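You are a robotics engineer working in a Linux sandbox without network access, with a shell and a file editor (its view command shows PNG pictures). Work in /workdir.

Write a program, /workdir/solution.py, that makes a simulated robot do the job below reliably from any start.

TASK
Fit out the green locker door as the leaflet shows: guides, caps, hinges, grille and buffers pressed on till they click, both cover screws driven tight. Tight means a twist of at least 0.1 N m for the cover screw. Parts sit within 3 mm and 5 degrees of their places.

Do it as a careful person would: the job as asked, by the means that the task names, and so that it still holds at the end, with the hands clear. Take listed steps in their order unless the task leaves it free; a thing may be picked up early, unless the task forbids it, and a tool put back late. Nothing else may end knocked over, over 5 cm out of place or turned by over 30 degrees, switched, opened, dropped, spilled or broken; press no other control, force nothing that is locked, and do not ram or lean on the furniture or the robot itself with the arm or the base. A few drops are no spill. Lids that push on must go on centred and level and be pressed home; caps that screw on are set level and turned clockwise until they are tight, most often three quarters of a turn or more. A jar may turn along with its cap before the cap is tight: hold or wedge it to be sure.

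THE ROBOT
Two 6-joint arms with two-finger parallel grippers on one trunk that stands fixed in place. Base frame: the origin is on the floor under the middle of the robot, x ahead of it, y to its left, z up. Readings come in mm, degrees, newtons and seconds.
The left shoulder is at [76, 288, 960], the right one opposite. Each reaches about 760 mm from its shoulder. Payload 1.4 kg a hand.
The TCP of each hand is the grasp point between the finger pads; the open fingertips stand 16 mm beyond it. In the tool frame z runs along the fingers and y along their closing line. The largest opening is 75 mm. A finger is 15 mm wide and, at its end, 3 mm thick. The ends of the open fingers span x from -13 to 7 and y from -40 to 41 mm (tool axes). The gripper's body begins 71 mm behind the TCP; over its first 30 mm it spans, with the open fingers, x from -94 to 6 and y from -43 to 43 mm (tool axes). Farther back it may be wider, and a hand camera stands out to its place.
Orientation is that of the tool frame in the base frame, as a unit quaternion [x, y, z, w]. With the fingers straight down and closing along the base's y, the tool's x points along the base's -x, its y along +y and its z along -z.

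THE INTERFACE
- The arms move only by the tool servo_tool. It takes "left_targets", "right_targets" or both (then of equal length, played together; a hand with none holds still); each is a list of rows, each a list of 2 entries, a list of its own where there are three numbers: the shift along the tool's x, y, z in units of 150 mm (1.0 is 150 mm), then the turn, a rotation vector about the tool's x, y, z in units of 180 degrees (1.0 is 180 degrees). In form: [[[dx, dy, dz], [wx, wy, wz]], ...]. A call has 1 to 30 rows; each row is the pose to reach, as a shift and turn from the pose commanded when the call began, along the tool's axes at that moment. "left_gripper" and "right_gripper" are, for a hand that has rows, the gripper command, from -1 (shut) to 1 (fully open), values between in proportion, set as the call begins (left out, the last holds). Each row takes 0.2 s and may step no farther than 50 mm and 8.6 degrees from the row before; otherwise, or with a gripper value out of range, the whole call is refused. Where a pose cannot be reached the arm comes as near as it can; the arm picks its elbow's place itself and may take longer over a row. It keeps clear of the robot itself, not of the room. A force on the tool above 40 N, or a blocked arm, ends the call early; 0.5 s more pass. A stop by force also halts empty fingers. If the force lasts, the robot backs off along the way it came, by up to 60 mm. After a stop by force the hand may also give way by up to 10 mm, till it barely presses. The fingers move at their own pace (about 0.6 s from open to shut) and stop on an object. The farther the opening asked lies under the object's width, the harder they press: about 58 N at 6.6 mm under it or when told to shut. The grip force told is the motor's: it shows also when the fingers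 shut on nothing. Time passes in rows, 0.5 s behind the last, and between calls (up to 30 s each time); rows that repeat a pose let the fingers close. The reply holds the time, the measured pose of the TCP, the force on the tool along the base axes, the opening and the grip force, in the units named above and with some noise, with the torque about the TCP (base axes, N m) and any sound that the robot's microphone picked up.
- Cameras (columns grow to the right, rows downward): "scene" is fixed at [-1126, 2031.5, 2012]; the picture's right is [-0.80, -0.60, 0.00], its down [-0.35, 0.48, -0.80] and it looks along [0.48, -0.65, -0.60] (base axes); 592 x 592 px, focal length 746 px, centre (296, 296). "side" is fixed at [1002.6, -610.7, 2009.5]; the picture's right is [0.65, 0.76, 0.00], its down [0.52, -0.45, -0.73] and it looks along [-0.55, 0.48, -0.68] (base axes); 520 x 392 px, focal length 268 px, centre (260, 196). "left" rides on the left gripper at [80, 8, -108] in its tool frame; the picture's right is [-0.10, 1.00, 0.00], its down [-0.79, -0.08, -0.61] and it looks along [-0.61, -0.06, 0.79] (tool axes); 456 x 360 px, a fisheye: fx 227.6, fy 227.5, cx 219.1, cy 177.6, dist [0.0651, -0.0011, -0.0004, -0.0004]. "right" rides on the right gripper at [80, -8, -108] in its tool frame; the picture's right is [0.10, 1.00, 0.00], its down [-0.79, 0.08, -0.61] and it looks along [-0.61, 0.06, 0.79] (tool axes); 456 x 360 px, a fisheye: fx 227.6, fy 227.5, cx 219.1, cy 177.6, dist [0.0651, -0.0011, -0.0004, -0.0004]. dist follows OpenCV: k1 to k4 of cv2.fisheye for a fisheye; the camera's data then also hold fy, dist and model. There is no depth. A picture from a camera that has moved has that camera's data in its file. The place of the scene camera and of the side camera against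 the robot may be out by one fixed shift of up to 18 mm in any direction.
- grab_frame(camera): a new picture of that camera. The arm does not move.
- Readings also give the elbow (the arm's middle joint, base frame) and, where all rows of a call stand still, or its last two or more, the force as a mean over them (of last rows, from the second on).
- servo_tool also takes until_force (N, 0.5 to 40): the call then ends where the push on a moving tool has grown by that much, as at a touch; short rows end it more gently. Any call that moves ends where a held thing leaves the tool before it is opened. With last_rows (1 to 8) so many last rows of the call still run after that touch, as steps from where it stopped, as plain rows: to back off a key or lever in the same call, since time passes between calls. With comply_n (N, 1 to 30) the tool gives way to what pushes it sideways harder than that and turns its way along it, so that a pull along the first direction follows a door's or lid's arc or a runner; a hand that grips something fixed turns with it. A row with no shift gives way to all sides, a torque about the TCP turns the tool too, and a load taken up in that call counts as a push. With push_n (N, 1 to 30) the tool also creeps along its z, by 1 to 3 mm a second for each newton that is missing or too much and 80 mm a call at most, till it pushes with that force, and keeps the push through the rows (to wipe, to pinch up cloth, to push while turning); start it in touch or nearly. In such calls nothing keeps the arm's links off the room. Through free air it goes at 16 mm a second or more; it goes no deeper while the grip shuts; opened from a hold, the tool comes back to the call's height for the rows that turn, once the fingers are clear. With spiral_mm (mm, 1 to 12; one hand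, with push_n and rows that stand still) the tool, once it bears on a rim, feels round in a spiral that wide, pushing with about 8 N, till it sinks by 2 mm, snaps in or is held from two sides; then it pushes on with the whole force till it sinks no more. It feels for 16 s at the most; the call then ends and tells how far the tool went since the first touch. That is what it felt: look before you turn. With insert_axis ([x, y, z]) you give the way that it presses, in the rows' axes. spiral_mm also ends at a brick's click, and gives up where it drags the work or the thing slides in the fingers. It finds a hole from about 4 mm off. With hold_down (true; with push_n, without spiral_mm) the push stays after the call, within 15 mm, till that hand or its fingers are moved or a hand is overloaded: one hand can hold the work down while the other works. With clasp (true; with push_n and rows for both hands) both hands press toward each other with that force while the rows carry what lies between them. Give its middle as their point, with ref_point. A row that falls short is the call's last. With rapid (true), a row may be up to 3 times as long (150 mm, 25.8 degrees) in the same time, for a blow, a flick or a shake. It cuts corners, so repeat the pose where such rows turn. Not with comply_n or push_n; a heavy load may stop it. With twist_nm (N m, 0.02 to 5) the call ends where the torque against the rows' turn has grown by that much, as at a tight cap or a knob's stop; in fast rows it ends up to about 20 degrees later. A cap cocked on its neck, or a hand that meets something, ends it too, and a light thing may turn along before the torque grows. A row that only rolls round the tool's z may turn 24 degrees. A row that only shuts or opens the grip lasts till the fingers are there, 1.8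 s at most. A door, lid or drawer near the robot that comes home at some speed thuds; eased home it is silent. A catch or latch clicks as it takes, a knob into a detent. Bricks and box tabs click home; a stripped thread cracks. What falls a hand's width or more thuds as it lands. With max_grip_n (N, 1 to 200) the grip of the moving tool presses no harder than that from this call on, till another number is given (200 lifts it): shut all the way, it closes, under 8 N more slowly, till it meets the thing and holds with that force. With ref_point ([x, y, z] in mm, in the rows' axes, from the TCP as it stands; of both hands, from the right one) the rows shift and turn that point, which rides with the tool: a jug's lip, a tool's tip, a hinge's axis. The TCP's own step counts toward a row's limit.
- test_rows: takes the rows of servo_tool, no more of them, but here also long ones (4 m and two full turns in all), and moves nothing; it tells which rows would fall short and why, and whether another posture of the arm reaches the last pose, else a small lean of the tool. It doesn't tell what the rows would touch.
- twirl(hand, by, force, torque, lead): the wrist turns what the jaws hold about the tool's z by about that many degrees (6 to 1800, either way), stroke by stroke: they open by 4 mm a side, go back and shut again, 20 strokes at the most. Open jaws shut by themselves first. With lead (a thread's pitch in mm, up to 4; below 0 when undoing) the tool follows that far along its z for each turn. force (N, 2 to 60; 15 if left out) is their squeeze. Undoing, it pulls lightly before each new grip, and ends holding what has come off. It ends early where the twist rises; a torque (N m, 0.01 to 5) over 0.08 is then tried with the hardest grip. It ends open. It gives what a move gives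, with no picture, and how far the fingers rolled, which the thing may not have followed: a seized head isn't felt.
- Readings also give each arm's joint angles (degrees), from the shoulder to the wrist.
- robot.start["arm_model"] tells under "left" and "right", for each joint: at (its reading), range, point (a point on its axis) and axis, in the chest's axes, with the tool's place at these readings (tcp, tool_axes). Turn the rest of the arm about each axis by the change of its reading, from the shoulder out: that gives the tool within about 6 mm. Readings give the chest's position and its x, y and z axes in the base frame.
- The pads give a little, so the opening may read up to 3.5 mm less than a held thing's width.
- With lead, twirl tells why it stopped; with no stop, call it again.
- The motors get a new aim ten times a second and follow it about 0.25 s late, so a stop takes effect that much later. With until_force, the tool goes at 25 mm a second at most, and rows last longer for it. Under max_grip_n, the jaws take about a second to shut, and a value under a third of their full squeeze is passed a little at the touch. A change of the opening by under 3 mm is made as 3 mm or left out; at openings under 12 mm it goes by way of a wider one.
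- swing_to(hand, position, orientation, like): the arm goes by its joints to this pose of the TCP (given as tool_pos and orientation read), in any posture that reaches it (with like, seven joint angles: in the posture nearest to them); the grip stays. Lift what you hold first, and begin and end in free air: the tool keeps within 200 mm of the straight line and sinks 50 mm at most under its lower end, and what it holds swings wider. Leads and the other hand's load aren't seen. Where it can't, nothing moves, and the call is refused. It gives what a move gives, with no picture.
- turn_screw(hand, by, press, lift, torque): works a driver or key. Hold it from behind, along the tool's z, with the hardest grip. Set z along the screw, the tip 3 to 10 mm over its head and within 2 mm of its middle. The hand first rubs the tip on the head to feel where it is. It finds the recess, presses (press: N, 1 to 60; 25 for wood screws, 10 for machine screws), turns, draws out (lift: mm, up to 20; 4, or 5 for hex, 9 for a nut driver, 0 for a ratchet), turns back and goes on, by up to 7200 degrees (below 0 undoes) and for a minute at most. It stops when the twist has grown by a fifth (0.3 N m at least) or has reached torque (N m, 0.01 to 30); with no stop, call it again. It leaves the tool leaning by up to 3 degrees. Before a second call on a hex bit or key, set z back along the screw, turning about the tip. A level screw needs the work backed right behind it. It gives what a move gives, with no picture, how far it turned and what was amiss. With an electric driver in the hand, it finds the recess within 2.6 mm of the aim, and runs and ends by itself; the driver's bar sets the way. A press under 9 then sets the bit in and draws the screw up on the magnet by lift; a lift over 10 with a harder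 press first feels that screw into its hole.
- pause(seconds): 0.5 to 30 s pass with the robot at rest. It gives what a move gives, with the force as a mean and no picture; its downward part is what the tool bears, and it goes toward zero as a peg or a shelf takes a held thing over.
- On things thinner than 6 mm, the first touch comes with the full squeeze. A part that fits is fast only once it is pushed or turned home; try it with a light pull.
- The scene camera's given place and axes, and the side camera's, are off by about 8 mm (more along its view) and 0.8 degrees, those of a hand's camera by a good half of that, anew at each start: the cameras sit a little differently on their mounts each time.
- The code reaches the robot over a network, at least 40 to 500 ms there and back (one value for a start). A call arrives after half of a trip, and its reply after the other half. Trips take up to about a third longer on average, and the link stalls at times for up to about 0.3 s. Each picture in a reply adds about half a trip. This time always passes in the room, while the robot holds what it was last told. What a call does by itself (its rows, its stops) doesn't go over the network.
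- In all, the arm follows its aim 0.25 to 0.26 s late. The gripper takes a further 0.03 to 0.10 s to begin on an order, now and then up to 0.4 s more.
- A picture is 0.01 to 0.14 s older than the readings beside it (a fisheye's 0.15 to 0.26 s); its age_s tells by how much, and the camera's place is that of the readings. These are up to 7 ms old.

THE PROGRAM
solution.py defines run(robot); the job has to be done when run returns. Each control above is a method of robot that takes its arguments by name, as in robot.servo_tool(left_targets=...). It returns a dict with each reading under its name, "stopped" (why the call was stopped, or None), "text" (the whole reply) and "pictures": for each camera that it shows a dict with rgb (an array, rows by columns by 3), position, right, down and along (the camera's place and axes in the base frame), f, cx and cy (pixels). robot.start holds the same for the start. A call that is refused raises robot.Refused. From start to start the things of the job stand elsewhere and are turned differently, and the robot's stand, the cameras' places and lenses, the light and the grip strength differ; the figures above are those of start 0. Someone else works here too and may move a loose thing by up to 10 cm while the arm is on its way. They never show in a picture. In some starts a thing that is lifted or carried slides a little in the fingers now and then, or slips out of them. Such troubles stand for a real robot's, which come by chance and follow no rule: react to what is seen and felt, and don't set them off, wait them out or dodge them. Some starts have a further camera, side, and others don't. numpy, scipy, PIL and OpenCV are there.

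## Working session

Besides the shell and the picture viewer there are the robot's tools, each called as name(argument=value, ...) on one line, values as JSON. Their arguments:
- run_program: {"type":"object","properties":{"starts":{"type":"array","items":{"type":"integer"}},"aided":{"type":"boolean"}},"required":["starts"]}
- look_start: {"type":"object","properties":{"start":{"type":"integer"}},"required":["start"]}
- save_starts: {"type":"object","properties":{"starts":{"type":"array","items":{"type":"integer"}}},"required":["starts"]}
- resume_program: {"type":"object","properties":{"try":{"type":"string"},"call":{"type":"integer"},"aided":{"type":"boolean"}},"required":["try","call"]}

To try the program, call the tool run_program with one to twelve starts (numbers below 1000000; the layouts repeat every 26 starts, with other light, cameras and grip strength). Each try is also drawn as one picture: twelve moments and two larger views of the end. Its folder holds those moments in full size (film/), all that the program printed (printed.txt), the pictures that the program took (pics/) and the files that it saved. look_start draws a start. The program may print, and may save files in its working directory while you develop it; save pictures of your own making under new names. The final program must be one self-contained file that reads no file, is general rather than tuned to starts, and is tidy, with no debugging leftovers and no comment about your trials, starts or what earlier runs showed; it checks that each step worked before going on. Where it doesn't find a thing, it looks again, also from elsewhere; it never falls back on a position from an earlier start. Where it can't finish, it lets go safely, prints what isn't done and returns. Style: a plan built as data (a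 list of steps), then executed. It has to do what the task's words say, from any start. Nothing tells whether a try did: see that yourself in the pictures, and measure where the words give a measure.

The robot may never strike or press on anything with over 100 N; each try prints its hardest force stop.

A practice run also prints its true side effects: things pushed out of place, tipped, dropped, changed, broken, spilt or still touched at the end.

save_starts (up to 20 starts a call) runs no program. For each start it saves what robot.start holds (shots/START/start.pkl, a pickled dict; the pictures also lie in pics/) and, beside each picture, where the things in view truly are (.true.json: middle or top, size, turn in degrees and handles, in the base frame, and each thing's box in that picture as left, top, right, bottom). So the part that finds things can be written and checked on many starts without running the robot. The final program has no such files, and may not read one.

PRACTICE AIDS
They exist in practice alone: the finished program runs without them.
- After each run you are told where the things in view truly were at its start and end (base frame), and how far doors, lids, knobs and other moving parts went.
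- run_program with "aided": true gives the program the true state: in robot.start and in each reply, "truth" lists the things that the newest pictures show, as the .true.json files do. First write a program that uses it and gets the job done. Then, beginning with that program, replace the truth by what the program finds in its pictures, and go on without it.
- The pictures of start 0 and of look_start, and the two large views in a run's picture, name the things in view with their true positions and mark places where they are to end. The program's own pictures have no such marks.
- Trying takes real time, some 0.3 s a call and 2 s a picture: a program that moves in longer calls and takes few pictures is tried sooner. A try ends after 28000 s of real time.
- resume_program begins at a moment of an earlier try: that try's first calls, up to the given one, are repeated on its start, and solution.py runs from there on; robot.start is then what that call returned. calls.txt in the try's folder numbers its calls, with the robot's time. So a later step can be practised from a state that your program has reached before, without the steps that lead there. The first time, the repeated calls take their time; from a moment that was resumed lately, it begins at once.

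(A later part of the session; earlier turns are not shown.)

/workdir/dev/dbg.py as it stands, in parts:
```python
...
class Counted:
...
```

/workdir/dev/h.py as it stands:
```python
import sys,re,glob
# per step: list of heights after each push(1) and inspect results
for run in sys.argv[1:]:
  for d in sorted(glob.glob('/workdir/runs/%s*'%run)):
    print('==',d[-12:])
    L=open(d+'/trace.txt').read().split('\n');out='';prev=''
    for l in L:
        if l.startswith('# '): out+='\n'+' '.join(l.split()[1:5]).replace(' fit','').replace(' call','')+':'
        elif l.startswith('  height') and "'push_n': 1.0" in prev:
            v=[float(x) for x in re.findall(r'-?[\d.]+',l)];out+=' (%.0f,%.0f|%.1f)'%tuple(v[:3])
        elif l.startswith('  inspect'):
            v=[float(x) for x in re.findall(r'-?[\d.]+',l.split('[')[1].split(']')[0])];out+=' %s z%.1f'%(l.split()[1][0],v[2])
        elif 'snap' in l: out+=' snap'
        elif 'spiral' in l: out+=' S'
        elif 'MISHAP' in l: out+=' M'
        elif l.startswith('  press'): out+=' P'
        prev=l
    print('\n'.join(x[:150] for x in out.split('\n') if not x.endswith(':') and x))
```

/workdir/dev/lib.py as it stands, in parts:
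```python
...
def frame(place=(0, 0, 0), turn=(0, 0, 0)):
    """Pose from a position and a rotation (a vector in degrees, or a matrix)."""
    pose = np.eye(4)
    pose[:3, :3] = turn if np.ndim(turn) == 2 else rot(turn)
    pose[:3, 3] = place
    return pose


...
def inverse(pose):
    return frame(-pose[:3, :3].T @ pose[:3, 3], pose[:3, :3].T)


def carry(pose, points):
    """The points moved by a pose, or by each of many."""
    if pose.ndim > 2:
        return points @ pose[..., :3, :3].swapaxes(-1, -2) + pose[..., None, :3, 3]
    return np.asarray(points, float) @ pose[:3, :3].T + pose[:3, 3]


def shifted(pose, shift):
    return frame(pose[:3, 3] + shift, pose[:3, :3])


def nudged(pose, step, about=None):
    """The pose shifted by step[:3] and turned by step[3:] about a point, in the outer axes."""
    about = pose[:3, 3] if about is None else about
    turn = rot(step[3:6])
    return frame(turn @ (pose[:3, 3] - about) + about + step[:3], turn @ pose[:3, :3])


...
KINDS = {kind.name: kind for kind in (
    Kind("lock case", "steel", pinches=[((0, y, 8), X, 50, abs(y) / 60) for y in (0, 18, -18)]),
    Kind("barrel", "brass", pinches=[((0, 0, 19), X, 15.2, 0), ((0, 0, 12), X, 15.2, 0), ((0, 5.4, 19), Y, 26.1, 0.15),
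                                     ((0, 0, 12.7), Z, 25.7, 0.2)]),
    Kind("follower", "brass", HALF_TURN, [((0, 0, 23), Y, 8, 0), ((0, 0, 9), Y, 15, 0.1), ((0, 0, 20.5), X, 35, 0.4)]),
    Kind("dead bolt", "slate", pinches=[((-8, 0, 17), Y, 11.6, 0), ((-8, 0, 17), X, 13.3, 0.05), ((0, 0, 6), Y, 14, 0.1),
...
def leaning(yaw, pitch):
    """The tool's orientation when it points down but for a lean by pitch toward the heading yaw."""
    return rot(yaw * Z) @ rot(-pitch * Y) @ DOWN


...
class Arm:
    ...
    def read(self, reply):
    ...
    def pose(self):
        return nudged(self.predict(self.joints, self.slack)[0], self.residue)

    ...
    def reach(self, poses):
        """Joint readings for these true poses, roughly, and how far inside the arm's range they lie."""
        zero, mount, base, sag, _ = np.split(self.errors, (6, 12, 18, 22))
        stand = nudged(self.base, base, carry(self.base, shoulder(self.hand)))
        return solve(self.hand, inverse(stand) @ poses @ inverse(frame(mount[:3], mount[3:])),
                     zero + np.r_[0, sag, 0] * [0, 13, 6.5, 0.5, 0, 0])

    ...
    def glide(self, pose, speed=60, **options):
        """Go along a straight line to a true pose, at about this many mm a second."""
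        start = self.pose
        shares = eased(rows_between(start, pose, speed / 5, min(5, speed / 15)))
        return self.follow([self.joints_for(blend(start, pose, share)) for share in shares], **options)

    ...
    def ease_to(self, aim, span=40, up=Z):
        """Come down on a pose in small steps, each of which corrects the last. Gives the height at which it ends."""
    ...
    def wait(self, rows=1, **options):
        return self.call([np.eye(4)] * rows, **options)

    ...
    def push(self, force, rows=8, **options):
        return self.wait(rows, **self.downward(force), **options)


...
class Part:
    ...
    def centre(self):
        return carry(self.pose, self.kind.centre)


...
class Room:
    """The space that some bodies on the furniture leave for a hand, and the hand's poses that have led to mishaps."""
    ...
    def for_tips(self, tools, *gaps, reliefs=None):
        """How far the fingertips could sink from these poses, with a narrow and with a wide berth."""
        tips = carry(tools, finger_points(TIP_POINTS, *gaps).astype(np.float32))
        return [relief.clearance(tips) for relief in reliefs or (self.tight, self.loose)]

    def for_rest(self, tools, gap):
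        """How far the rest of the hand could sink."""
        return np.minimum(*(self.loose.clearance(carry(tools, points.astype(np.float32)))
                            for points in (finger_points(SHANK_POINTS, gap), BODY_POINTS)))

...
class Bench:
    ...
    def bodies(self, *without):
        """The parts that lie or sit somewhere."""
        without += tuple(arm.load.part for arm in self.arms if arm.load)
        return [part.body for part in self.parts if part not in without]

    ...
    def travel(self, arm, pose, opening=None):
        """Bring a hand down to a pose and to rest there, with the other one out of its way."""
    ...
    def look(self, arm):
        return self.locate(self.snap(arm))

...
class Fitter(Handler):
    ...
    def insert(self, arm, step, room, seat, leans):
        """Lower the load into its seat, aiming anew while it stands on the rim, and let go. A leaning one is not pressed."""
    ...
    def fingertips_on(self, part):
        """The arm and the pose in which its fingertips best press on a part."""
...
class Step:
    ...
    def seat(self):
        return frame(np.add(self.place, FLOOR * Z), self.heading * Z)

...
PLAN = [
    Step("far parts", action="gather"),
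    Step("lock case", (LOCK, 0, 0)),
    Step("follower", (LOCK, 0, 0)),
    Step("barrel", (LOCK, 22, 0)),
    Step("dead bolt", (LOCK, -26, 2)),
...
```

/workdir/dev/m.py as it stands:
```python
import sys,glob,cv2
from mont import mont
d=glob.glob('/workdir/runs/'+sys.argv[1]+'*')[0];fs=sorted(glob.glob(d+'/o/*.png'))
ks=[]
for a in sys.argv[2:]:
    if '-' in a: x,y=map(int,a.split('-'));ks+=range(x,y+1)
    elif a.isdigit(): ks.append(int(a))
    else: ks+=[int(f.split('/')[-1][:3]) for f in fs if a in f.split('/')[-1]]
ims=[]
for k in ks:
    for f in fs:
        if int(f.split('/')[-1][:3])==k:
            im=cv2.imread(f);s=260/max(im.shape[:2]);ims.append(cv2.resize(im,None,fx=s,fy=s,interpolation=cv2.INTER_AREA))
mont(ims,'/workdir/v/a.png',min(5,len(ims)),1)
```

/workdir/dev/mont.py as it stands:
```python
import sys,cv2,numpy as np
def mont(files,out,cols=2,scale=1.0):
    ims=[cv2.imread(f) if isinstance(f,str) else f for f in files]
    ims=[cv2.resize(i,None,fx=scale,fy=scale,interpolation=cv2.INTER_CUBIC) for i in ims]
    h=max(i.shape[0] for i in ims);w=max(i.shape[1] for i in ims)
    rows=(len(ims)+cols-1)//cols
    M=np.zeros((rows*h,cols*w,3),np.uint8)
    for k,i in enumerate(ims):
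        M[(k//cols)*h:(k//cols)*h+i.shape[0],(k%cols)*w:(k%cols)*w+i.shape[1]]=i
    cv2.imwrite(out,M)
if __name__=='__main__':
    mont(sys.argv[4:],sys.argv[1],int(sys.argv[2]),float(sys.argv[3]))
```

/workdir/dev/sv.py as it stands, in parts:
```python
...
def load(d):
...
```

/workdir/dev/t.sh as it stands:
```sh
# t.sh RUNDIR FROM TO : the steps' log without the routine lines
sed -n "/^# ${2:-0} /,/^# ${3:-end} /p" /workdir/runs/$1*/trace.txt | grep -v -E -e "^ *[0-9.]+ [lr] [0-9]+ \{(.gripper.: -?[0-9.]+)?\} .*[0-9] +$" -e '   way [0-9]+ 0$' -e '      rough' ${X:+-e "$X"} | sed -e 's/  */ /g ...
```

View /workdir/start0/pics/000_side.png

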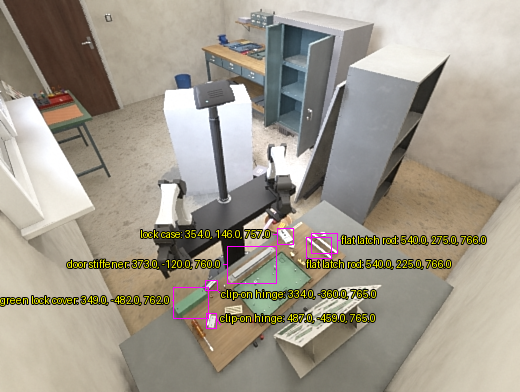

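```bash
cd /workdir; for s in 4 7; do X='look|^    [a-z ]* \[' W=130 sh dev/t.sh 027_start$s 15 17 | grep -v -E '\{1.0' ; done | head -150
```

```text
# 15 fit hinge call 1011 real 1619 cpu 213
 fetch 0.9 [-75. -244.7 12.2] r p0 pad1 pitch45 sl0
 recheck True 223/1.36/1.34 [-0.9 -0.2 -0.2 0. 0. 0.3] 106/1.10/0.54 101/1.13/0.59 153/1.17/0.72 p76
 eased [-0.2 -0.1 0.2 0. 0. 0.1] 
 deliver 0 [75.7 108. 2.8]
 inhand False 102/0.54/0.87 [0.6 0. -0.2 0.2 -1.4 -0.2] 92/0.52/0.64 [2.5 -0. 0.1 0.7 -7.7 0.8] p77
 eased [0.7 0. 0.4 0. -1.8 -0.1] 
1889.9 r 10 {5.0} [93.5 108.2 29.2] F [4.7 3.8 7.5] g56.6 
 height [4.2 0.2 7. 0.1 -2.6 -0.5]
 height [4.1 0.5 7. 0.1 -2.6 -0.4]
 height [4.6 0.1 7.8 0. -2.7 -0.6]
 inhand False 118/0.74/0.98 [0.3 -0.1 -0.5 -0.2 -1.9 -0. ] 116/0.74/0.99 [-0.1 -0.2 -0.7 -0.1 -0.6 0.4] p78
 eased [0.5 0.6 -0.8 0.3 -1.3 -0.1] 
1902.1 r 10 {5.0} [91.8 107.8 26.6] F [-3. 0. 7.8] g56.6 
 height [1.5 -0.3 4.7 -0.1 -1.6 -0.1]
1904.2 r 8 {22.0} [91.9 106.3 22.5] F [-13.9 -4.1 23.3] g56.6 
 height [1.6 -0.6 5.4 -0.4 -1.7 0.1]
 height [1.2 0.2 6.1 -0.6 -1.8 0.3]
 inhand False 136/0.82/1.11 [0.3 0.1 0.4 0.1 0.8 0.1] 132/0.84/1.06 [0.4 0.2 0.1 -0.2 2.2 -0.2] p79
 eased [-0.3 0.1 -0.7 0.6 1.8 -0.3] 
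1913.2 r 10 {5.0} [91.2 107. 27. ] F [-10.4 -4.2 6.9] g56.6 
 height [-1.2 -0.9 6.5 0.3 1.5 -0.6]
1930.0 r 10 {8.0, spiral_mm: 8} [90.9 105.4 23.3] F [-13.5 -3.7 12.1] g56.6 the right tool went since the first touch: [-0.5, 0.1,
 height [-0.8 -3. 2.3 -0.6 -0.6 0.5]
1932.1 r 8 {22.0} [90.9 104.8 20.6] F [-15.9 -1.7 23.9] g56.6 
1948.9 r 10 {22.0, spiral_mm: 4} [85.4 110.8 20.4] F [-9.4 -7.4 10.3] g56.4 the right tool went since the first touch: [-1.0, -1.3
 height [-5.9 4.2 2.8 5.6 0.7 2.9]
 inspect True False 144/1.25/1.11 [0.2 0.4 0.4 0.6 2.5 0.6] 155/1.19/1.24 [-3.2 -0. 2.2 -0.2 2.2 -0.3] p80
 eased [2.6 1.1 8.3 0.2 -2.7 -0.4] TOUCH
 press [-0.3 -0.5 -0.4 -0.4 -2.8 -0.6]
1969.1 r 8 {4.0} [53.1 104.8 21.2] F [0.4 -0.4 4.1] g0.0 
1971.3 r 8 {22.0} [53.3 103.1 16.1] F [-12.5 -5.3 23.7] g0.0 
1973.4 r 8 {30.0} [52. 102.2 10.8] F [-9. -1.9 30.1] g0.0 
 inspect True False 95/1.22/1.09 [0.7 0.6 0.8 0.4 1.4 0. ] 100/1.19/1.17 [-0.8 0.5 1.3 0.7 2.6 0.2] p81
 eased [-0.3 0.3 0.7 0.2 0.4 0. ] 
 press [-1. -0. -0.7 0.6 -1.1 1. ]
1998.4 l 8 {4.0} [68.7 112.4 23.7] F [-6.6 4.3 8.1] g0.0 
2000.2 l 6 {5.0} [67.9 111.7 21.5] F [-17.3 10.2 10.8] g0.0 
2017.0 l 10 {8.0, spiral_mm: 3} [61.6 116.5 14.7] F [-1.2 -0.3 13.6] g0.0 the left tool went since the first touch: [-4.3, 0.4, -1
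2019.2 l 8 {22.0} [61.5 111.6 9.5] F [-5.7 2. 26.1] g0.0 heard: snap
 inspect True True 38/-0.00/1.36 [-0.2 -0.2 0.3 0.1 -0. -0.1] 37/-0.01/1.29 [-0.9 0.2 0.4 0.1 0.5 -0.1] p82
# 16 fit hinge call 1096 real 1799 cpu 222
 fetch 1.7 [-12. -236.9 11.7] r p0 pad1 pitch0 sl0
 recheck True 102/1.03/1.72 [0.2 0.2 0.1 0. 0. -0.4] 25/-0.25/0.73 32/-0.22/0.85 44/0.41/0.90 p83
 eased [0.6 -0.1 -0.1 0.1 0.1 -0.3] 
 deliver None [-45.2 -294. -0. ]
 inhand False 64/0.14/1.38 [0.3 1.3 -0.5 1.4 -0. -0.4] 67/0.17/1.57 [0.5 1.9 -0.9 4.2 -1.1 -0.5] p84
2058.1 r 7 {2.0} [-36.7 -277.8 23.7] F [-7.3 1.4 4.5] g56.9 
 fetch 0.4 [-40. -283.5 11.6] r p0 pad2 pitch29 sl0
 recheck True 230/1.65/1.38 [-0. 0.6 0.1 0. -0. 0.8] 71/1.12/0.35 95/1.41/0.60 160/1.40/0.65 p85
 eased [0.8 -0.3 0.6 0. 0. -0.2] 
 deliver 0 [75.7 -108. 2.8]
 inhand False 170/1.02/1.15 [0.8 0.2 -1. 0.3 -4. 0.1] 176/0.99/1.23 [-0.2 0.1 -0.4 0.1 -4.6 -0. ] p86
 eased [0.1 -0.2 0.4 0.6 -3.8 0.1] 
2096.8 r 10 {5.0} [90.6 -108.3 26.8] F [-2.8 0. 8.6] g57.1 
 height [1. -0. 0.2 0.6 -3.4 0.1]
2099.0 r 8 {22.0} [91.7 -108.1 22.4] F [-10.8 -2.1 22.7] g57.1 
 height [2.8 0.1 -0.9 0.4 -3.9 0.1]
 inspect True False 212/1.54/1.42 [0.1 0. 0.2 0.8 -0.7 0.3] 226/1.58/1.36 [-0.6 -0. 2.7 -0. 2.5 -0. ] p87
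 eased [2.4 0.7 7.8 -0.5 -1.2 -0.4] TOUCH
 press [-0.2 -0.1 -0.4 0.2 -1.9 0.1]
2117.5 r 8 {4.0} [69.7 -107.1 34.5] F [-2.2 -1.8 9. ] g0.0 
2119.7 r 8 {22.0} [71.4 -107.9 32.6] F [-13.5 -1.5 21.8] g0.0 
2122.0 r 8 {30.0} [69.7 -108.7 25.1] F [-17.8 -1.8 32.9] g0.0 
 inspect True False 123/1.39/0.91 [0.5 0.3 0.2 0.1 2.6 -0.2] 124/1.38/0.93 [-1. 0.4 0.1 0.3 6.9 0.4] p88
 eased [0.3 -0.4 -0.7 0.2 -0.1 -0.1] 
 press [0.2 0.3 -0.2 0.2 0.4 -0.7]
2138.4 r 8 {4.0} [72.7 -109.2 23.6] F [-12.6 -0.7 7.8] g0.0 
2155.3 r 10 {8.0, spiral_mm: 3} [72.2 -110.6 21.8] F [6.3 -0.1 9. ] g0.0 the right tool went since the first touch: [0.0, 0.0, -0.
2157.5 r 8 {22.0} [71.3 -108.4 18.4] F [-2.5 -1.2 23.8] g0.0 heard: snap
 inspect True True 130/1.48/1.14 [-1. -0.3 -0.1 -0.5 0.1 -0.1] 134/1.43/1.21 [-0.8 -0.4 -1.3 -0.2 5.6 -0.2] p89
# 17 fit stiffener call 1173 real 1913 cpu 230

# 15 fit hinge call 865 real 1400 cpu 211
 fetch 1.8 [-75.1 -244.5 12.1] r p0 pad1 pitch35 sl0
 recheck True 240/1.48/1.35 [-0.6 -0.1 -0.1 0. 0. -0.1] 77/1.01/0.34 109/1.32/0.63 165/1.26/0.74 p59
 eased [-0.5 0.1 -1.1 -0.2 0.1 -0. ] 
 deliver None [5.7 -19.3 2.8]
 inhand False 109/1.21/0.61 [-0.4 0. 1.3 -0.7 3. -0.2] 113/1.21/0.68 [-1.2 -0.2 2.1 -1.9 6.2 -0.5] p60
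1763.1 r 7 {2.0} [20.9 -15.7 23.2] F [-4.4 -1.6 7.1] g56.6 
 fetch 0.4 [16.6 -16.8 14.3] l p0 pad2 pitch35 sl0
 recheck True 97/1.18/1.01 [1.2 1.2 0.1 -0. -0. 0.1] 23/0.40/0.32 66/0.98/0.56 64/0.92/0.55 p61
 eased [-0.2 -0.2 0.3 0.2 -0.6 -0. ] 
 deliver 0 [75.7 108. 2.8]
 inhand False 72/0.34/0.71 [0.2 -0.1 0.5 0.2 -0.1 0.6] 78/0.33/0.80 [-1.1 0. 1.1 0.3 0. 0.6] p62
 eased [0.7 -0.2 -0.3 0.2 -0.1 0.1] 
1813.1 l 10 {5.0} [95.3 106.7 33.4] F [-5.4 2.6 6.5] g57.1 
 height [4.2 -1.4 3.2 -0.1 -1. 0.1]
1815.4 l 8 {22.0} [96.4 108.7 28.9] F [-7.5 1. 23.5] g57.1 
 height [5.2 -0.1 2.1 0.2 -1.3 0.4]
 inspect False False -86/-1.43/0.31 [-0. -0.5 -0.1 0.9 1.3 -0.9] -66/-1.35/0.42 [2.8 -1.6 1. 0.1 6.4 -1.2] p63
 inspect False False -38/-0.66/0.39 [0.6 0.2 -0.4 0.4 1. -0.1] 23/-0.28/0.53 [5. -0.9 0.9 -0.4 7. 0.7] p64
 inspect False False -44/-0.60/0.40 [0.3 0.3 -0.4 1.3 1.5 -0.9] 46/-0.30/0.55 [5.1 -0. -0.6 -1.1 7. 0.3] p65
 eased [2.2 -0.7 0.4 -0.5 -1.8 0.1] 
 press [-4.8 0.6 0.7 1.7 -8.1 -0.7]
1859.3 l 8 {4.0} [75.9 106.4 25.1] F [-7.6 2.7 8. ] g0.0 
1861.8 l 9 {5.0} [75.2 106.2 24. ] F [5.2 -2.6 8.9] g0.0 
1864.2 l 8 {22.0} [75.5 106.7 21.3] F [-9.7 2.2 23.2] g0.0 
1866.6 l 8 {30.0} [73. 108.2 13.3] F [-12.1 3.2 32.1] g0.0 
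 inspect False False 23/0.04/0.53 [0. 0.4 0. -0.6 -0.7 0.1] 53/0.49/0.92 [-2.4 0.6 3.8 0.5 9.5 1.7] p66
 inspect False False 57/0.24/0.44 [0. 0.2 0.1 -0.7 -1.5 0.2] 102/0.59/0.60 [-4.4 1.3 4.8 -0.4 9.4 -0.5] p67
 inspect False False 63/0.04/0.41 [-0.2 0.1 0. -0.6 -0.6 -0.1] 98/0.25/0.45 [-2.5 1.7 4.2 -1. 7.2 -0.7] p68
found hinge [71. 112. 15.] 539/1.35/1.30 True
 fetch 5.3 [70.8 112.3 14.6] l p2 pad0 pitch20 sl0
 recheck True 123/1.64/1.53 [0.4 0.6 0.1 0. -0. -0. ] p69
 eased [3.4 -0.9 3.7 -0.2 -1. 0.1] 
 MISHAP the hand touched something above the hinge
 fetch 6.0 [71.2 113. 14.7] l p2 pad0 pitch45 sl0
 recheck True 98/0.68/1.57 [-0.4 -0.9 -0.1 -0. 0. 0. ] p70
 eased [0.4 -0.5 0.5 -0.2 -0.2 0.2] 
 deliver None [-139.7 353.4 15.5]
 inhand False 31/-0.44/1.35 [0. -0.1 0.3 -1.1 -0.1 -0.4] 27/-0.53/1.41 [-0.6 4.1 -4.1 -3. 0.5 -0.1] p71
1975.6 l 7 {2.0} [-140.3 355.1 31.7] F [0.6 0.9 4.3] g51.0 
 fetch 2.6 [-140.3 366.4 7.7] l p2 pad0 pitch-40 sl0
 recheck True 168/1.49/1.84 [-0. 0.2 -0. 0. -0. -0.1] p72
 eased [-0.2 0.1 0.6 -0.1 -0.2 0. ] 
 deliver 0 [75.7 108. 2.8]
 inhand False 27/0.00/0.57 [0.1 -0. 0.9 0. 0.7 0.5] -1/-0.22/0.30 [-3.3 -0. -1.6 1. 8.4 2.1] p73
 eased [2.5 -0.9 1.5 0.4 -0.2 0.4] 
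2018.1 l 10 {5.0} [71.8 107.1 28.1] F [0.2 0.2 6.7] g50.9 
 height [2.8 -0.8 8.8 0.4 -0.3 0.4]
 height [2.8 -0.8 8.8 0.4 -0.3 0.4]
 height [3.7 -0.1 9.7 0.3 -0.4 0.4]
 inhand False 63/0.37/0.84 [-0.1 0.1 -0.1 -0.2 0.6 -0.1] 63/0.37/0.83 [-0.4 0.2 0. -0.1 0.7 -0.1] p74
 eased [0.5 -0.6 1.1 -0. 1. -0.3] 
2030.2 l 10 {5.0} [69.2 107.4 28.3] F [0.3 -0.9 7.2] g50.9 
 height [0.9 -0.6 8.5 -0.1 0.8 -0.3]
 height [0.8 -0.8 8.5 -0.2 0.8 -0.2]
 height [1.9 -1.2 9.3 -0.2 0.5 -0.2]
 inhand False 61/0.29/0.84 [-0. -0. 0.1 -0. -0.2 -0.2] 29/0.14/0.59 [-2.9 1.1 -1.2 3.7 6.4 -1. ] p75
 eased [0.1 -0.1 -0.9 0.2 0.8 -0.1] 
2042.4 l 10 {5.0} [66.2 108.7 20.5] F [-8.9 2.9 7.9] g50.9 
 height [-1.9 0.9 0.6 0.5 1. 0.1]
2044.8 l 8 {22.0} [66.6 108.3 16.6] F [-7. 2.3 21.1] g50.9 
2061.7 l 10 {22.0, spiral_mm: 4} [68. 109.6 19.3] F [-9.1 0. 10.3] g50.9 the left tool went since the first touch: [0.3, 0.1, 0.9]
 height [0.1 1.6 0.8 0.1 1.1 0.3]
 inspect True False 109/1.08/0.79 [0.5 -0.2 0.5 -0.2 1.8 -0.4] 114/1.19/0.74 [0.1 -0.1 4. 0. -1.1 -0.3] p76
 eased [1.2 -0.2 0.1 -0.2 -0.8 0.1] 
 press [0.1 -0.8 -0.4 -0.9 1.3 -0.1]
2089.9 l 8 {4.0} [71.3 108.4 23.1] F [-6. 2.1 7.4] g0.0 
2091.2 l 2 {5.0} [71.1 108. 22.5] F [-8.4 2.9 8.2] g0.0 
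2093.5 l 8 {22.0} [69.7 108. 18.5] F [-3.8 3.6 23.5] g0.0 heard: snap
 inspect True True 108/1.29/1.34 [-0.4 0.3 0.1 0.3 -0.3 -0.2] 113/1.31/1.44 [-1.2 0.1 0.5 0.8 -0.7 0.3] p77
# 16 fit hinge call 1052 real 1680 cpu 255
 fetch 0.4 [-183.6 -245.3 11.6] r p0 pad2 pitch39 sl0
 recheck True 198/1.16/1.46 [-0.6 0.6 0.1 -0. 0. 0.1] 78/0.97/0.48 83/0.93/0.66 139/1.06/0.83 p78
 eased [-0.6 -0.2 0.7 -0. -0. -0.3] 
 deliver 0 [75.7 -108. 2.8]
 inhand False 123/0.66/0.98 [0.1 0.3 0.3 0.4 -0.6 -0.2] 132/0.61/1.13 [0.1 0.1 0.6 0.6 -4.3 0.6] p79
```

```bash
cd /workdir; cat dev/p2.py; grep -n -A32 'pic 87 ' runs/027_start4/trace.txt | cut -c1-130 | sed 's/  */ /g'; grep -n -A16 'pic 88 ' runs/027_start4/trace.txt | cut -c1-130 | sed 's/  */ /g'; ls runs/027_start4 | tr '\n' ' ' | cut -c1-300; tail -3 runs/027_start4/calls.txt | cut -c1-300
```

```text
from lib import *
import dbg,pickle,sys,glob
dbg.LOG=sys.stdout
for r in ('025_start4','025_start15'):
  f,k,n=pickle.load(open('/workdir/runs/%s/state16.pkl'%r,'rb'))
  for dx in (0,50):
    B=[a.base.copy() for a in f.arms]
    for a in f.arms: a.base=shifted(a.base,-dx*X)
    P=[Part(KINDS[s.name],s.seat) for s in PLAN[:11]];f.parts=P[:]
    for st in PLAN[13:17]:
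        p=Part(KINDS[st.name],shifted(st.seat,2*Z));f.parts.append(p)
        try: a,T=f.fingertips_on(p);print(r,dx,st.name,st.place[1],a.hand,'z',T[:3,2].round(2).tolist(),'y2 %.2f margin %.1f'%(T[2,1],a.reach(T)[1]))
        except Mishap as e: print(r,dx,st.name,st.place[1],e)
    for a,b in zip(f.arms,B): a.base=b
1813: pic 87 call 1146
1814-2105.7 r 1 {} [ 92.5 -108.1 61.2] F [ 0.6 0.1 -4.1] Mz 0.03 gap 73.9 0.1 
1815- way 3 0
1816-2108.4 r 10 {'gripper': -1.0} [ 67.3 -108.8 57.8] F [-1. -0.2 2.8] Mz 0.0 gap 0.0 44.8 
1817-2109.8 r 4 {'gripper': -1.0} [ 68.5 -107.5 49.7] F [-1.4 -1.6 3. ] Mz 0.06 gap 0.0 44.2 
1818- look [ 0.1 -1.1 0.1 -0.1 0. 0. ] ok 0.74
1819-2112.1 r 6 {} [ 69.8 -107.7 36.5] F [-3.8 -2.2 8. ] Mz 0.08 gap 0.0 44.3 
1820-2112.9 r 1 {} [ 70.5 -108. 36.1] F [-9.5 -2.6 8.4] Mz 0.05 gap 0.0 44.5 
1821-2113.7 r 1 {} [ 70.3 -107.8 35. ] F [-4.1 -1.3 10.5] Mz 0.07 gap 0.0 44.4 
1822-2114.6 r 1 {} [ 70.6 -107.8 34.5] F [-1.2 -0.9 12.4] Mz 0.05 gap 0.0 44.7 
1823-2115.3 r 1 {} [ 70.7 -107.2 33.9] F [-9.4 -2.6 15.8] Mz 0.0 gap 0.0 44.3 
1824- eased [ 2.4 0.7 7.8 -0.5 -1.2 -0.4] TOUCH
1825- press [-0.2 -0.1 -0.4 0.2 -1.9 0.1]
1826-2117.5 r 8 {'push_n': 4.0} [ 69.7 -107.1 34.5] F [-2.2 -1.8 9. ] Mz 0.01 gap 0.0 44.9 
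1827-2119.7 r 8 {'push_n': 22.0} [ 71.4 -107.9 32.6] F [-13.5 -1.5 21.8] Mz -0.02 gap 0.0 44.5 
1828-2122.0 r 8 {'push_n': 30.0} [ 69.7 -108.7 25.1] F [-17.8 -1.8 32.9] Mz -0.06 gap 0.0 44.7 
1829-2123.6 r 5 {'push_n': 1.0} [ 69.1 -107.7 36.7] F [-3. 0.4 1.1] Mz -0.06 gap 0.0 44.6 
1830-2126.0 r 9 {} [ 62.3 -106.4 61.1] F [ 5.2 1.7 -3.7] Mz -0.07 gap 0.0 44.9 
1831- look [-0.4 0.2 -0.4 0.1 0. 0. ] ok 0.76
1832- inspect True False 123/1.39/0.91 [ 0.5 0.3 0.2 0.1 2.6 -0.2] 124/1.38/0.93 [-1. 0.4 0.1 0.3 6.9 0.4]
1833- pic 88 call 1161
1834- way 4 0
1835-2131.6 r 21 {'gripper': -1.0} [ 72.1 -109.5 53.1] F [-10.5 1.3 0.8] Mz 0.04 gap 0.0 44.6 
1836- look [-1. 0.1 0.2 -0.1 0. 0. ] ok 0.68
1837-2133.8 r 6 {} [ 68. -107.5 27.9] F [-11.5 -0.6 1.5] Mz -0.08 gap 0.0 44.1 
1838-2134.6 r 1 {} [ 69. -108.1 27.6] F [-11.7 0.1 1.5] Mz 0.0 gap 0.0 44.5 
1839-2135.4 r 1 {} [ 71.2 -108.7 26.9] F [2.3 0.1 1.6] Mz 0.0 gap 0.0 44.8 
1840-2136.2 r 1 {} [ 70.4 -109.5 24. ] F [9.5 0. 3.1] Mz -0.09 gap 0.0 44.4 
1841- eased [ 0.3 -0.4 -0.7 0.2 -0.1 -0.1] 
1842- press [ 0.2 0.3 -0.2 0.2 0.4 -0.7]
1843-2138.4 r 8 {'push_n': 4.0} [ 72.7 -109.2 23.6] F [-12.6 -0.7 7.8] Mz -0.08 gap 0.0 44.9 
1844-2155.3 r 10 {'push_n': 8.0, 'spiral_mm': 3} [ 72.2 -110.6 21.8] F [ 6.3 -0.1 9. ] Mz 0.07 gap 0.0 44.4 the right tool we
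1845-2157.5 r 8 {'push_n': 22.0} [ 71.3 -108.4 18.4] F [-2.5 -1.2 23.8] Mz -0.15 gap 0.0 44.7 heard: snap
1833: pic 88 call 1161
1834- way 4 0
1835-2131.6 r 21 {'gripper': -1.0} [ 72.1 -109.5 53.1] F [-10.5 1.3 0.8] Mz 0.04 gap 0.0 44.6 
1836- look [-1. 0.1 0.2 -0.1 0. 0. ] ok 0.68
1837-2133.8 r 6 {} [ 68. -107.5 27.9] F [-11.5 -0.6 1.5] Mz -0.08 gap 0.0 44.1 
1838-2134.6 r 1 {} [ 69. -108.1 27.6] F [-11.7 0.1 1.5] Mz 0.0 gap 0.0 44.5 
1839-2135.4 r 1 {} [ 71.2 -108.7 26.9] F [2.3 0.1 1.6] Mz 0.0 gap 0.0 44.8 
1840-2136.2 r 1 {} [ 70.4 -109.5 24. ] F [9.5 0. 3.1] Mz -0.09 gap 0.0 44.4 
1841- eased [ 0.3 -0.4 -0.7 0.2 -0.1 -0.1] 
1842- press [ 0.2 0.3 -0.2 0.2 0.4 -0.7]
1843-2138.4 r 8 {'push_n': 4.0} [ 72.7 -109.2 23.6] F [-12.6 -0.7 7.8] Mz -0.08 gap 0.0 44.9 
1844-2155.3 r 10 {'push_n': 8.0, 'spiral_mm': 3} [ 72.2 -110.6 21.8] F [ 6.3 -0.1 9. ] Mz 0.07 gap 0.0 44.4 the right tool we
1845-2157.5 r 8 {'push_n': 22.0} [ 71.3 -108.4 18.4] F [-2.5 -1.2 23.8] Mz -0.15 gap 0.0 44.7 heard: snap
1846-2159.1 r 5 {'push_n': 1.0} [ 72.2 -111.2 22. ] F [-0.3 0.3 3.4] Mz -0.03 gap 0.0 45.0 
1847-2161.5 r 9 {} [ 63.3 -116.6 45.7] F [ 8.7 1.3 -2.9] Mz -0.03 gap 0.0 44.6 
1848- look [-0.7 0.8 -0.7 -0. 0. 0.1] ok 0.72
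1849- inspect True True 130/1.48/1.14 [-1. -0.3 -0.1 -0.5 0.1 -0.1] 134/1.43/1.21 [-0.8 -0.4 -1.3 -0.2 5.6 -0.2]
calls.txt film film.png o pics printed.txt solution.py state00.pkl state01.pkl state02.pkl state03.pkl state04.pkl state05.pkl state06.pkl state07.pkl state08.pkl state09.pkl state10.pkl state11.pkl state12.pkl state13.pkl state14.pkl state15.pkl state16.pkl state17.pkl state18.pkl state19.pkl state
1831 3286.3 s servo_tool
1832 3291.8 s servo_tool
1833 3293.2 s servo_tool
```

```bash
cd /workdir/dev; cat > p4.py <<'EOF'
from lib import *
import dbg,pickle,sys,glob
dbg.LOG=sys.stdout
f,k,n=pickle.load(open('/workdir/runs/027_start4/state17.pkl','rb'))
for st in PLAN[15:17]:
  p=min(f.parts,key=lambda p:np.linalg.norm(p.pose[:3,3]-st.seat[:3,3]))
  for d in ((0,0,0,0,0,0),(.2,.1,.4,0,2,0),(-.2,-.3,.2,0,-.4,.7)):
    p.pose=nudged(st.seat,np.array(d,float),carry(st.seat,p.kind.centre))
    a,T=f.fingertips_on(p);R=Room(f.bodies())
    print(st.place[1],a.hand,T[:3,3],'z',T[:3,2].round(2).tolist(),'x',T[:3,0].round(2).tolist(),'margin %.1f'%a.reach(T)[1],R.for_tips(T,0,reliefs=[R.close,R.exact]),R.for_rest(T,0))
EOF
python p4.py; python m.py 027_start4 80-82 87-89
```

```text
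108 left [ 67.6 111.5  21.7] z [0.6, -0.35, -0.72] x [-0.62, 0.36, -0.69] margin 16.4 [np.float64(-8.720431452502453e-07), np.float64(-8.720431452502453e-07)] 9.013458833642598
108 right [ 67.7 108.1  23. ] z [0.64, 0.0, -0.77] x [-0.77, 0.0, -0.64] margin 11.6 [np.float64(-0.020508610913950065), np.float64(0.014412081529897591)] 12.561132600976798
108 left [ 67.4 111.1  21.8] z [0.6, -0.35, -0.72] x [-0.62, 0.36, -0.69] margin 16.3 [np.float64(-0.01710181197452698), np.float64(-0.010120915978433231)] 9.123263334995396
-108 right [  70.3 -108.6   21.6] z [0.2, 0.04, -0.98] x [-0.17, 0.98, 0.0] margin 13.8 [np.float64(-0.5738372016764757), np.float64(-0.5738372016764757)] 21.065571235928402
-108 right [  67.7 -107.9   23. ] z [0.64, 0.0, -0.77] x [-0.77, 0.0, -0.64] margin 50.5 [np.float64(-0.020508610913950065), np.float64(0.014412081529897591)] 22.179842640401702
-108 right [  70.1 -109.1   21.7] z [0.2, 0.04, -0.98] x [-0.17, 0.98, 0.0] margin 13.9 [np.float64(-0.5696535613771445), np.float64(-0.5626721885438926)] 21.1753757372812
```

View /workdir/v/a.png

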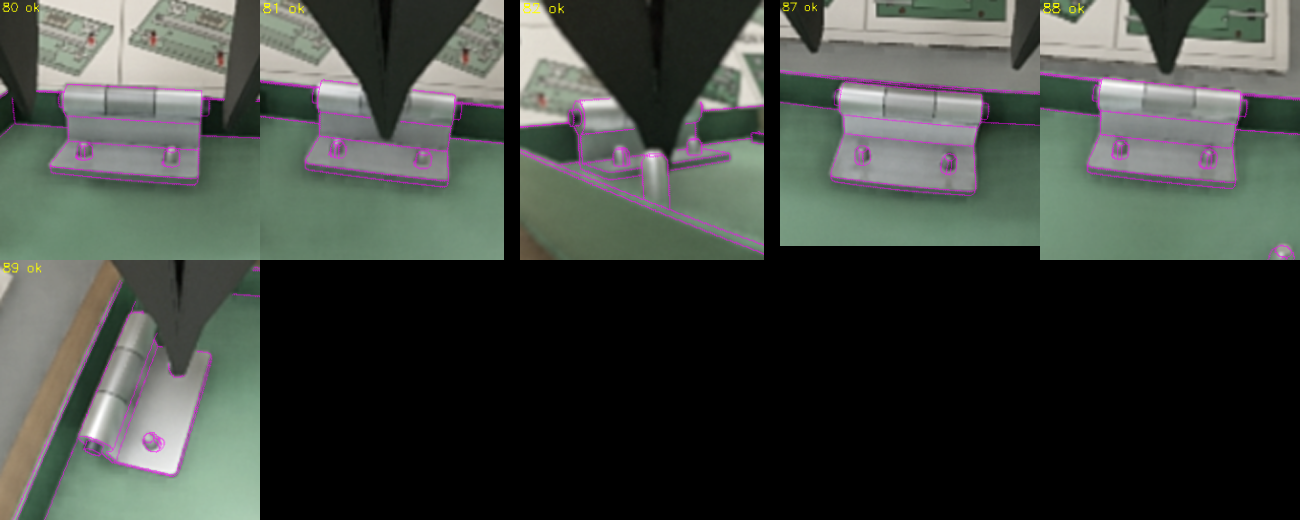

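```bash
cd /workdir; cat > solution.py <<'EOF'
import sys; sys.path.insert(0,'/workdir/dev')
import lib,dbg,pickle
from lib import *
def run(robot):
    f,k0,n=pickle.load(open('/workdir/runs/027_start9/state01.pkl','rb'));f.robot=R=dbg.Counted(robot,n)
    for a in f.arms: a.robot=R;a.read(robot.start)
    a=f.arms[1]
    for pitch,ds in ((0,(0,5,8,11,14,18,22,-9)),(40,(-3,2,5,8,11,14))):
      for d in ds:
        T=frame((0,0,0),leaning(0,pitch));T[:3,3]=np.array((-109.8-d,-60,25+(pitch>0)*3))-T[:3,:3]@(0,0,16.7)
        f.travel(a,shifted(T,8*Z),0);f.look(a);a.ease_to(T)
        a.push(3,14);a.push(1.5,5);a.wait(3);f.look(a)
        P=a.pose;w=carry(inverse(P),np.array([(-109.8,P[1,3],19.5),(-108.3,P[1,3],19.5)]))
        print(pitch,d,'wall corners in tool',w[:,[0,2]].round(1).tolist(),'tip',carry(P,(0,0,16.7)).round(1),a.force)
        a.glide(shifted(T,8*Z),40)
EOF
```

```text
(no output)
```

resume_program(try="027_start9", call=86)

```text
start 9: the program ran to its end; ended at 452 s after 184 calls; force stops 0; side effects: none; picture: runs/030_start9/film.png
truly, at the start (base frame, mm): lock case middle [345.0, 225.0, 757.0], turned -90.0 degrees; latch follower middle [420.0, 205.0, 766.0], turned -90.0 degrees; profile barrel middle [490.0, 205.0, 765.0], turned -90.0 degrees; dead bolt middle [652.0, 257.0, 747.0], turned -4.0 degrees; flat latch rod middle [490.0, 325.0, 766.0], turned 0.0 degrees; flat latch rod middle [490.0, 375.0, 766.0], turned 0.0 degrees; green lock cover middle [390.0, -355.0, 768.0], turned 0.0 degrees; door stiffener middle [323.0, -20.0, 760.0], turned -90.0 degrees; rod guide middle [578.0, 420.0, 754.0], turned 113.0 degrees; door buffer middle [600.0, -245.0, 759.0], turned 110.0 degrees; clip-on hinge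 middle [443.0, -230.0, 765.0], turned -15.0 degrees; cover screw middle [315.0, -285.0, 756.0], turned 149.0 degrees; rod guide middle [469.0, 287.0, 760.0], turned -122.0 degrees; push cap middle [547.0, -301.0, 761.0], turned -173.0 degrees; door buffer middle [621.0, -177.0, 759.0], turned 29.0 degrees; clip-on hinge middle [529.0, -358.0, 765.0], turned 62.0 degrees
truly, at the end (base frame, mm): lock case middle [345.0, 225.0, 757.0], turned -90.0 degrees; latch follower middle [420.0, 205.0, 766.0], turned -90.0 degrees; profile barrel middle [490.0, 205.0, 765.0], turned -90.0 degrees; dead bolt middle [652.0, 257.0, 747.0], turned -4.0 degrees; flat latch rod middle [491.0, 325.0, 766.0], turned 0.0 degrees; flat latch rod middle [491.0, 375.0, 766.0], turned 0.0 degrees; green lock cover middle [390.0, -355.0, 768.0], turned 0.0 degrees; door stiffener middle [323.0, -20.0, 760.0], turned -90.0 degrees; rod guide middle [578.0, 420.0, 754.0], turned 113.0 degrees; push cap middle [333.0, -198.0, 760.0], turned -145.0 degrees; door buffer middle [601.0, -244.0, 759.0], turned 64.0 degrees; clip-on hinge middle [443.0, -230.0, 765.0], turned -15.0 degrees; cover screw middle [315.0, -284.0, 756.0], turned 101.0 degrees; rod guide middle [469.0, 287.0, 760.0], turned -122.0 degrees; push cap middle [547.0, -301.0, 761.0], turned -173.0 degrees; door buffer middle [622.0, -176.0, 759.0], turned 50.0 degrees
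0 0 wall corners in tool [[1.1, 18.1], [-0.4, 18.1]] tip [-108.7  -59.6   20.9] [ 0.2 -0.4  6.2]
0 5 wall corners in tool [[-4.6, 18.1], [-6.1, 18.1]] tip [-114.4  -59.3   20.9] [ 0.2 -0.2  4.2]
0 8 wall corners in tool [[-9.2, 14.3], [-10.7, 14.3]] tip [-119.1  -59.8   17.2] [-0.6  0.7  5.9]
0 11 wall corners in tool [[-12.9, 10.2], [-14.4, 10.1]] tip [-122.8  -60.9   13.1] [-1.7 -2.2  4.3]
0 14 wall corners in tool [[-13.9, 9.0], [-15.4, 9.0]] tip [-123.7  -58.6   11.7] [-5.1 -2.8  5.6]
0 18 wall corners in tool [[-17.9, 4.3], [-19.4, 4.3]] tip [-127.7  -60.     7.1] [-2.6 -1.   5.4]
0 22 wall corners in tool [[-21.3, 1.5], [-22.8, 1.5]] tip [-130.9  -59.2    4.1] [-3.4 -1.2  2.4]
0 -9 wall corners in tool [[11.0, 5.8], [9.5, 5.8]] tip [-98.8 -58.9   8.6] [-3.1 -1.3  1.8]
40 -3 wall corners in tool [[4.8, 16.6], [3.6, 17.6]] tip [-106.1  -60.9   22.6] [-1.4  0.7  5.3]
40 2 wall corners in tool [[-0.3, 16.4], [-1.4, 17.4]] tip [-109.8  -58.1   19.1] [-0.4  0.9  0.5]
40 5 wall corners in tool [[-5.2, 16.0], [-6.3, 17.0]] tip [-113.3  -59.8   15.6] [-1.4  1.   4.8]
40 8 wall corners in tool [[-14.7, 9.2], [-15.9, 10.1]] tip [-116.1  -58.3    4.2] [ 0.7  2.3 -1.1]
40 11 wall corners in tool [[-14.8, 10.1], [-15.9, 11.1]] tip [-116.5  -59.5    4.8] [-0.8 -0.1  1.1]
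40 14 wall corners in tool [[-17.6, 11.6], [-18.7, 12.5]] tip [-119.8  -59.     4.2] [0.  1.1 0.1]
```

```bash
cd /workdir/dev; grep -n -A14 '^def peg\|^def rod' ../src/10_geometry.py; python -c "
from lib import *
for k,v in KINDS.items(): print(k, v.model.low.round(1), v.model.high.round(1), (v.model.high-v.model.low).round(1), v.centre.round(1))
"
```

```text
161:def peg(centre, profile, paint=None, holes=(), axis=2, sides=16):
162-    """A turned solid through the (radius, height) pairs of its profile."""
163-    angles = (np.arange(sides) + 0.5) * 2 * np.pi / sides
164-    grow = 2 / (1 + np.cos(np.pi / sides))
165-    points = np.array([(centre[0] + grow * r * np.cos(a), centre[1] + grow * r * np.sin(a), h)
166-                       for r, h in profile for a in angles])
167-    return Solid(np.roll(points, axis + 1, 1), paint, holes)
168-
169-
170:def rod(centre, radius, heights, paint=None, holes=(), axis=2, sides=16):
171-    return peg(centre, [(radius, h) for h in heights], paint, holes, axis, sides)
172-
173-
174-def span(half):
175-    return -half, half
176-
177-
178-class Model:
179-    """A rigid body of solids, with numbered faces for drawing."""
180-
181-    def __init__(self, *solids):
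182-        self.solids = solids
183-        faces, self.paints, self.groups, self.normals, self.labels = {}, [], [], [], {}
184-        for solid in solids:
lock case [-25. -50.   0.] [25. 50. 10.] [ 50. 100.  10.] [0.  0.7 4.8]
barrel [-7.5 -7.5  0. ] [ 7.5 18.5 25.9] [15.1 26.  25.9] [ 0.   4.  13.6]
follower [-21.   -7.4   0. ] [21.   7.4 27.5] [42.  14.9 27.5] [ 0.   0.  11.8]
dead bolt [-19.  -7.   0.] [19.   7.  22.5] [38.  14.  22.5] [-2.8  0.   7.9]
rod guide [-13.   -7.8   0. ] [13.   7.8 25.6] [26.  15.6 25.6] [-0.  -0.  11.4]
latch rod [-7.1 -7.1  0. ] [  7.1 177.6   4. ] [ 14.3 184.7   4. ] [-0.  82.3  2. ]
lock cover [-28.  -76.5   0. ] [28.  76.5 33. ] [ 56. 153.  33.] [-0.   0.  25.9]
cover screw [-5.4 -5.4  0. ] [ 5.4  5.4 18. ] [10.9 10.9 18. ] [ 0.  -0.  11.5]
grille [-17.8 -39.8   0. ] [17.8 39.8 16.2] [35.6 79.6 16.2] [-0.   0.   7.9]
hinge [-10.5 -29.    0. ] [20.7 29.  25.7] [31.2 58.  25.7] [11.   0.  11.7]
stiffener [ -20. -154.    0.] [ 20.  154.   15.7] [ 40.  308.   15.7] [0.  0.  4.3]
push cap [-7.8 -7.8  0. ] [ 7.8  7.8 19.3] [15.6 15.6 19.3] [ 0. -0.  9.]
buffer [-6.9 -6.9  0. ] [ 6.9  6.9 22. ] [13.9 13.9 22. ] [ 0.   0.  11.3]
screwdriver [-83.  -13.4 -13.4] [84.  13.4 13.4] [167.   26.7  26.7] [-27.9  -0.   -0. ]
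leaflet [   0. -210.    0.] [193. 210. 265.] [193. 420. 265.] [89.4 -0.  50.3]
```

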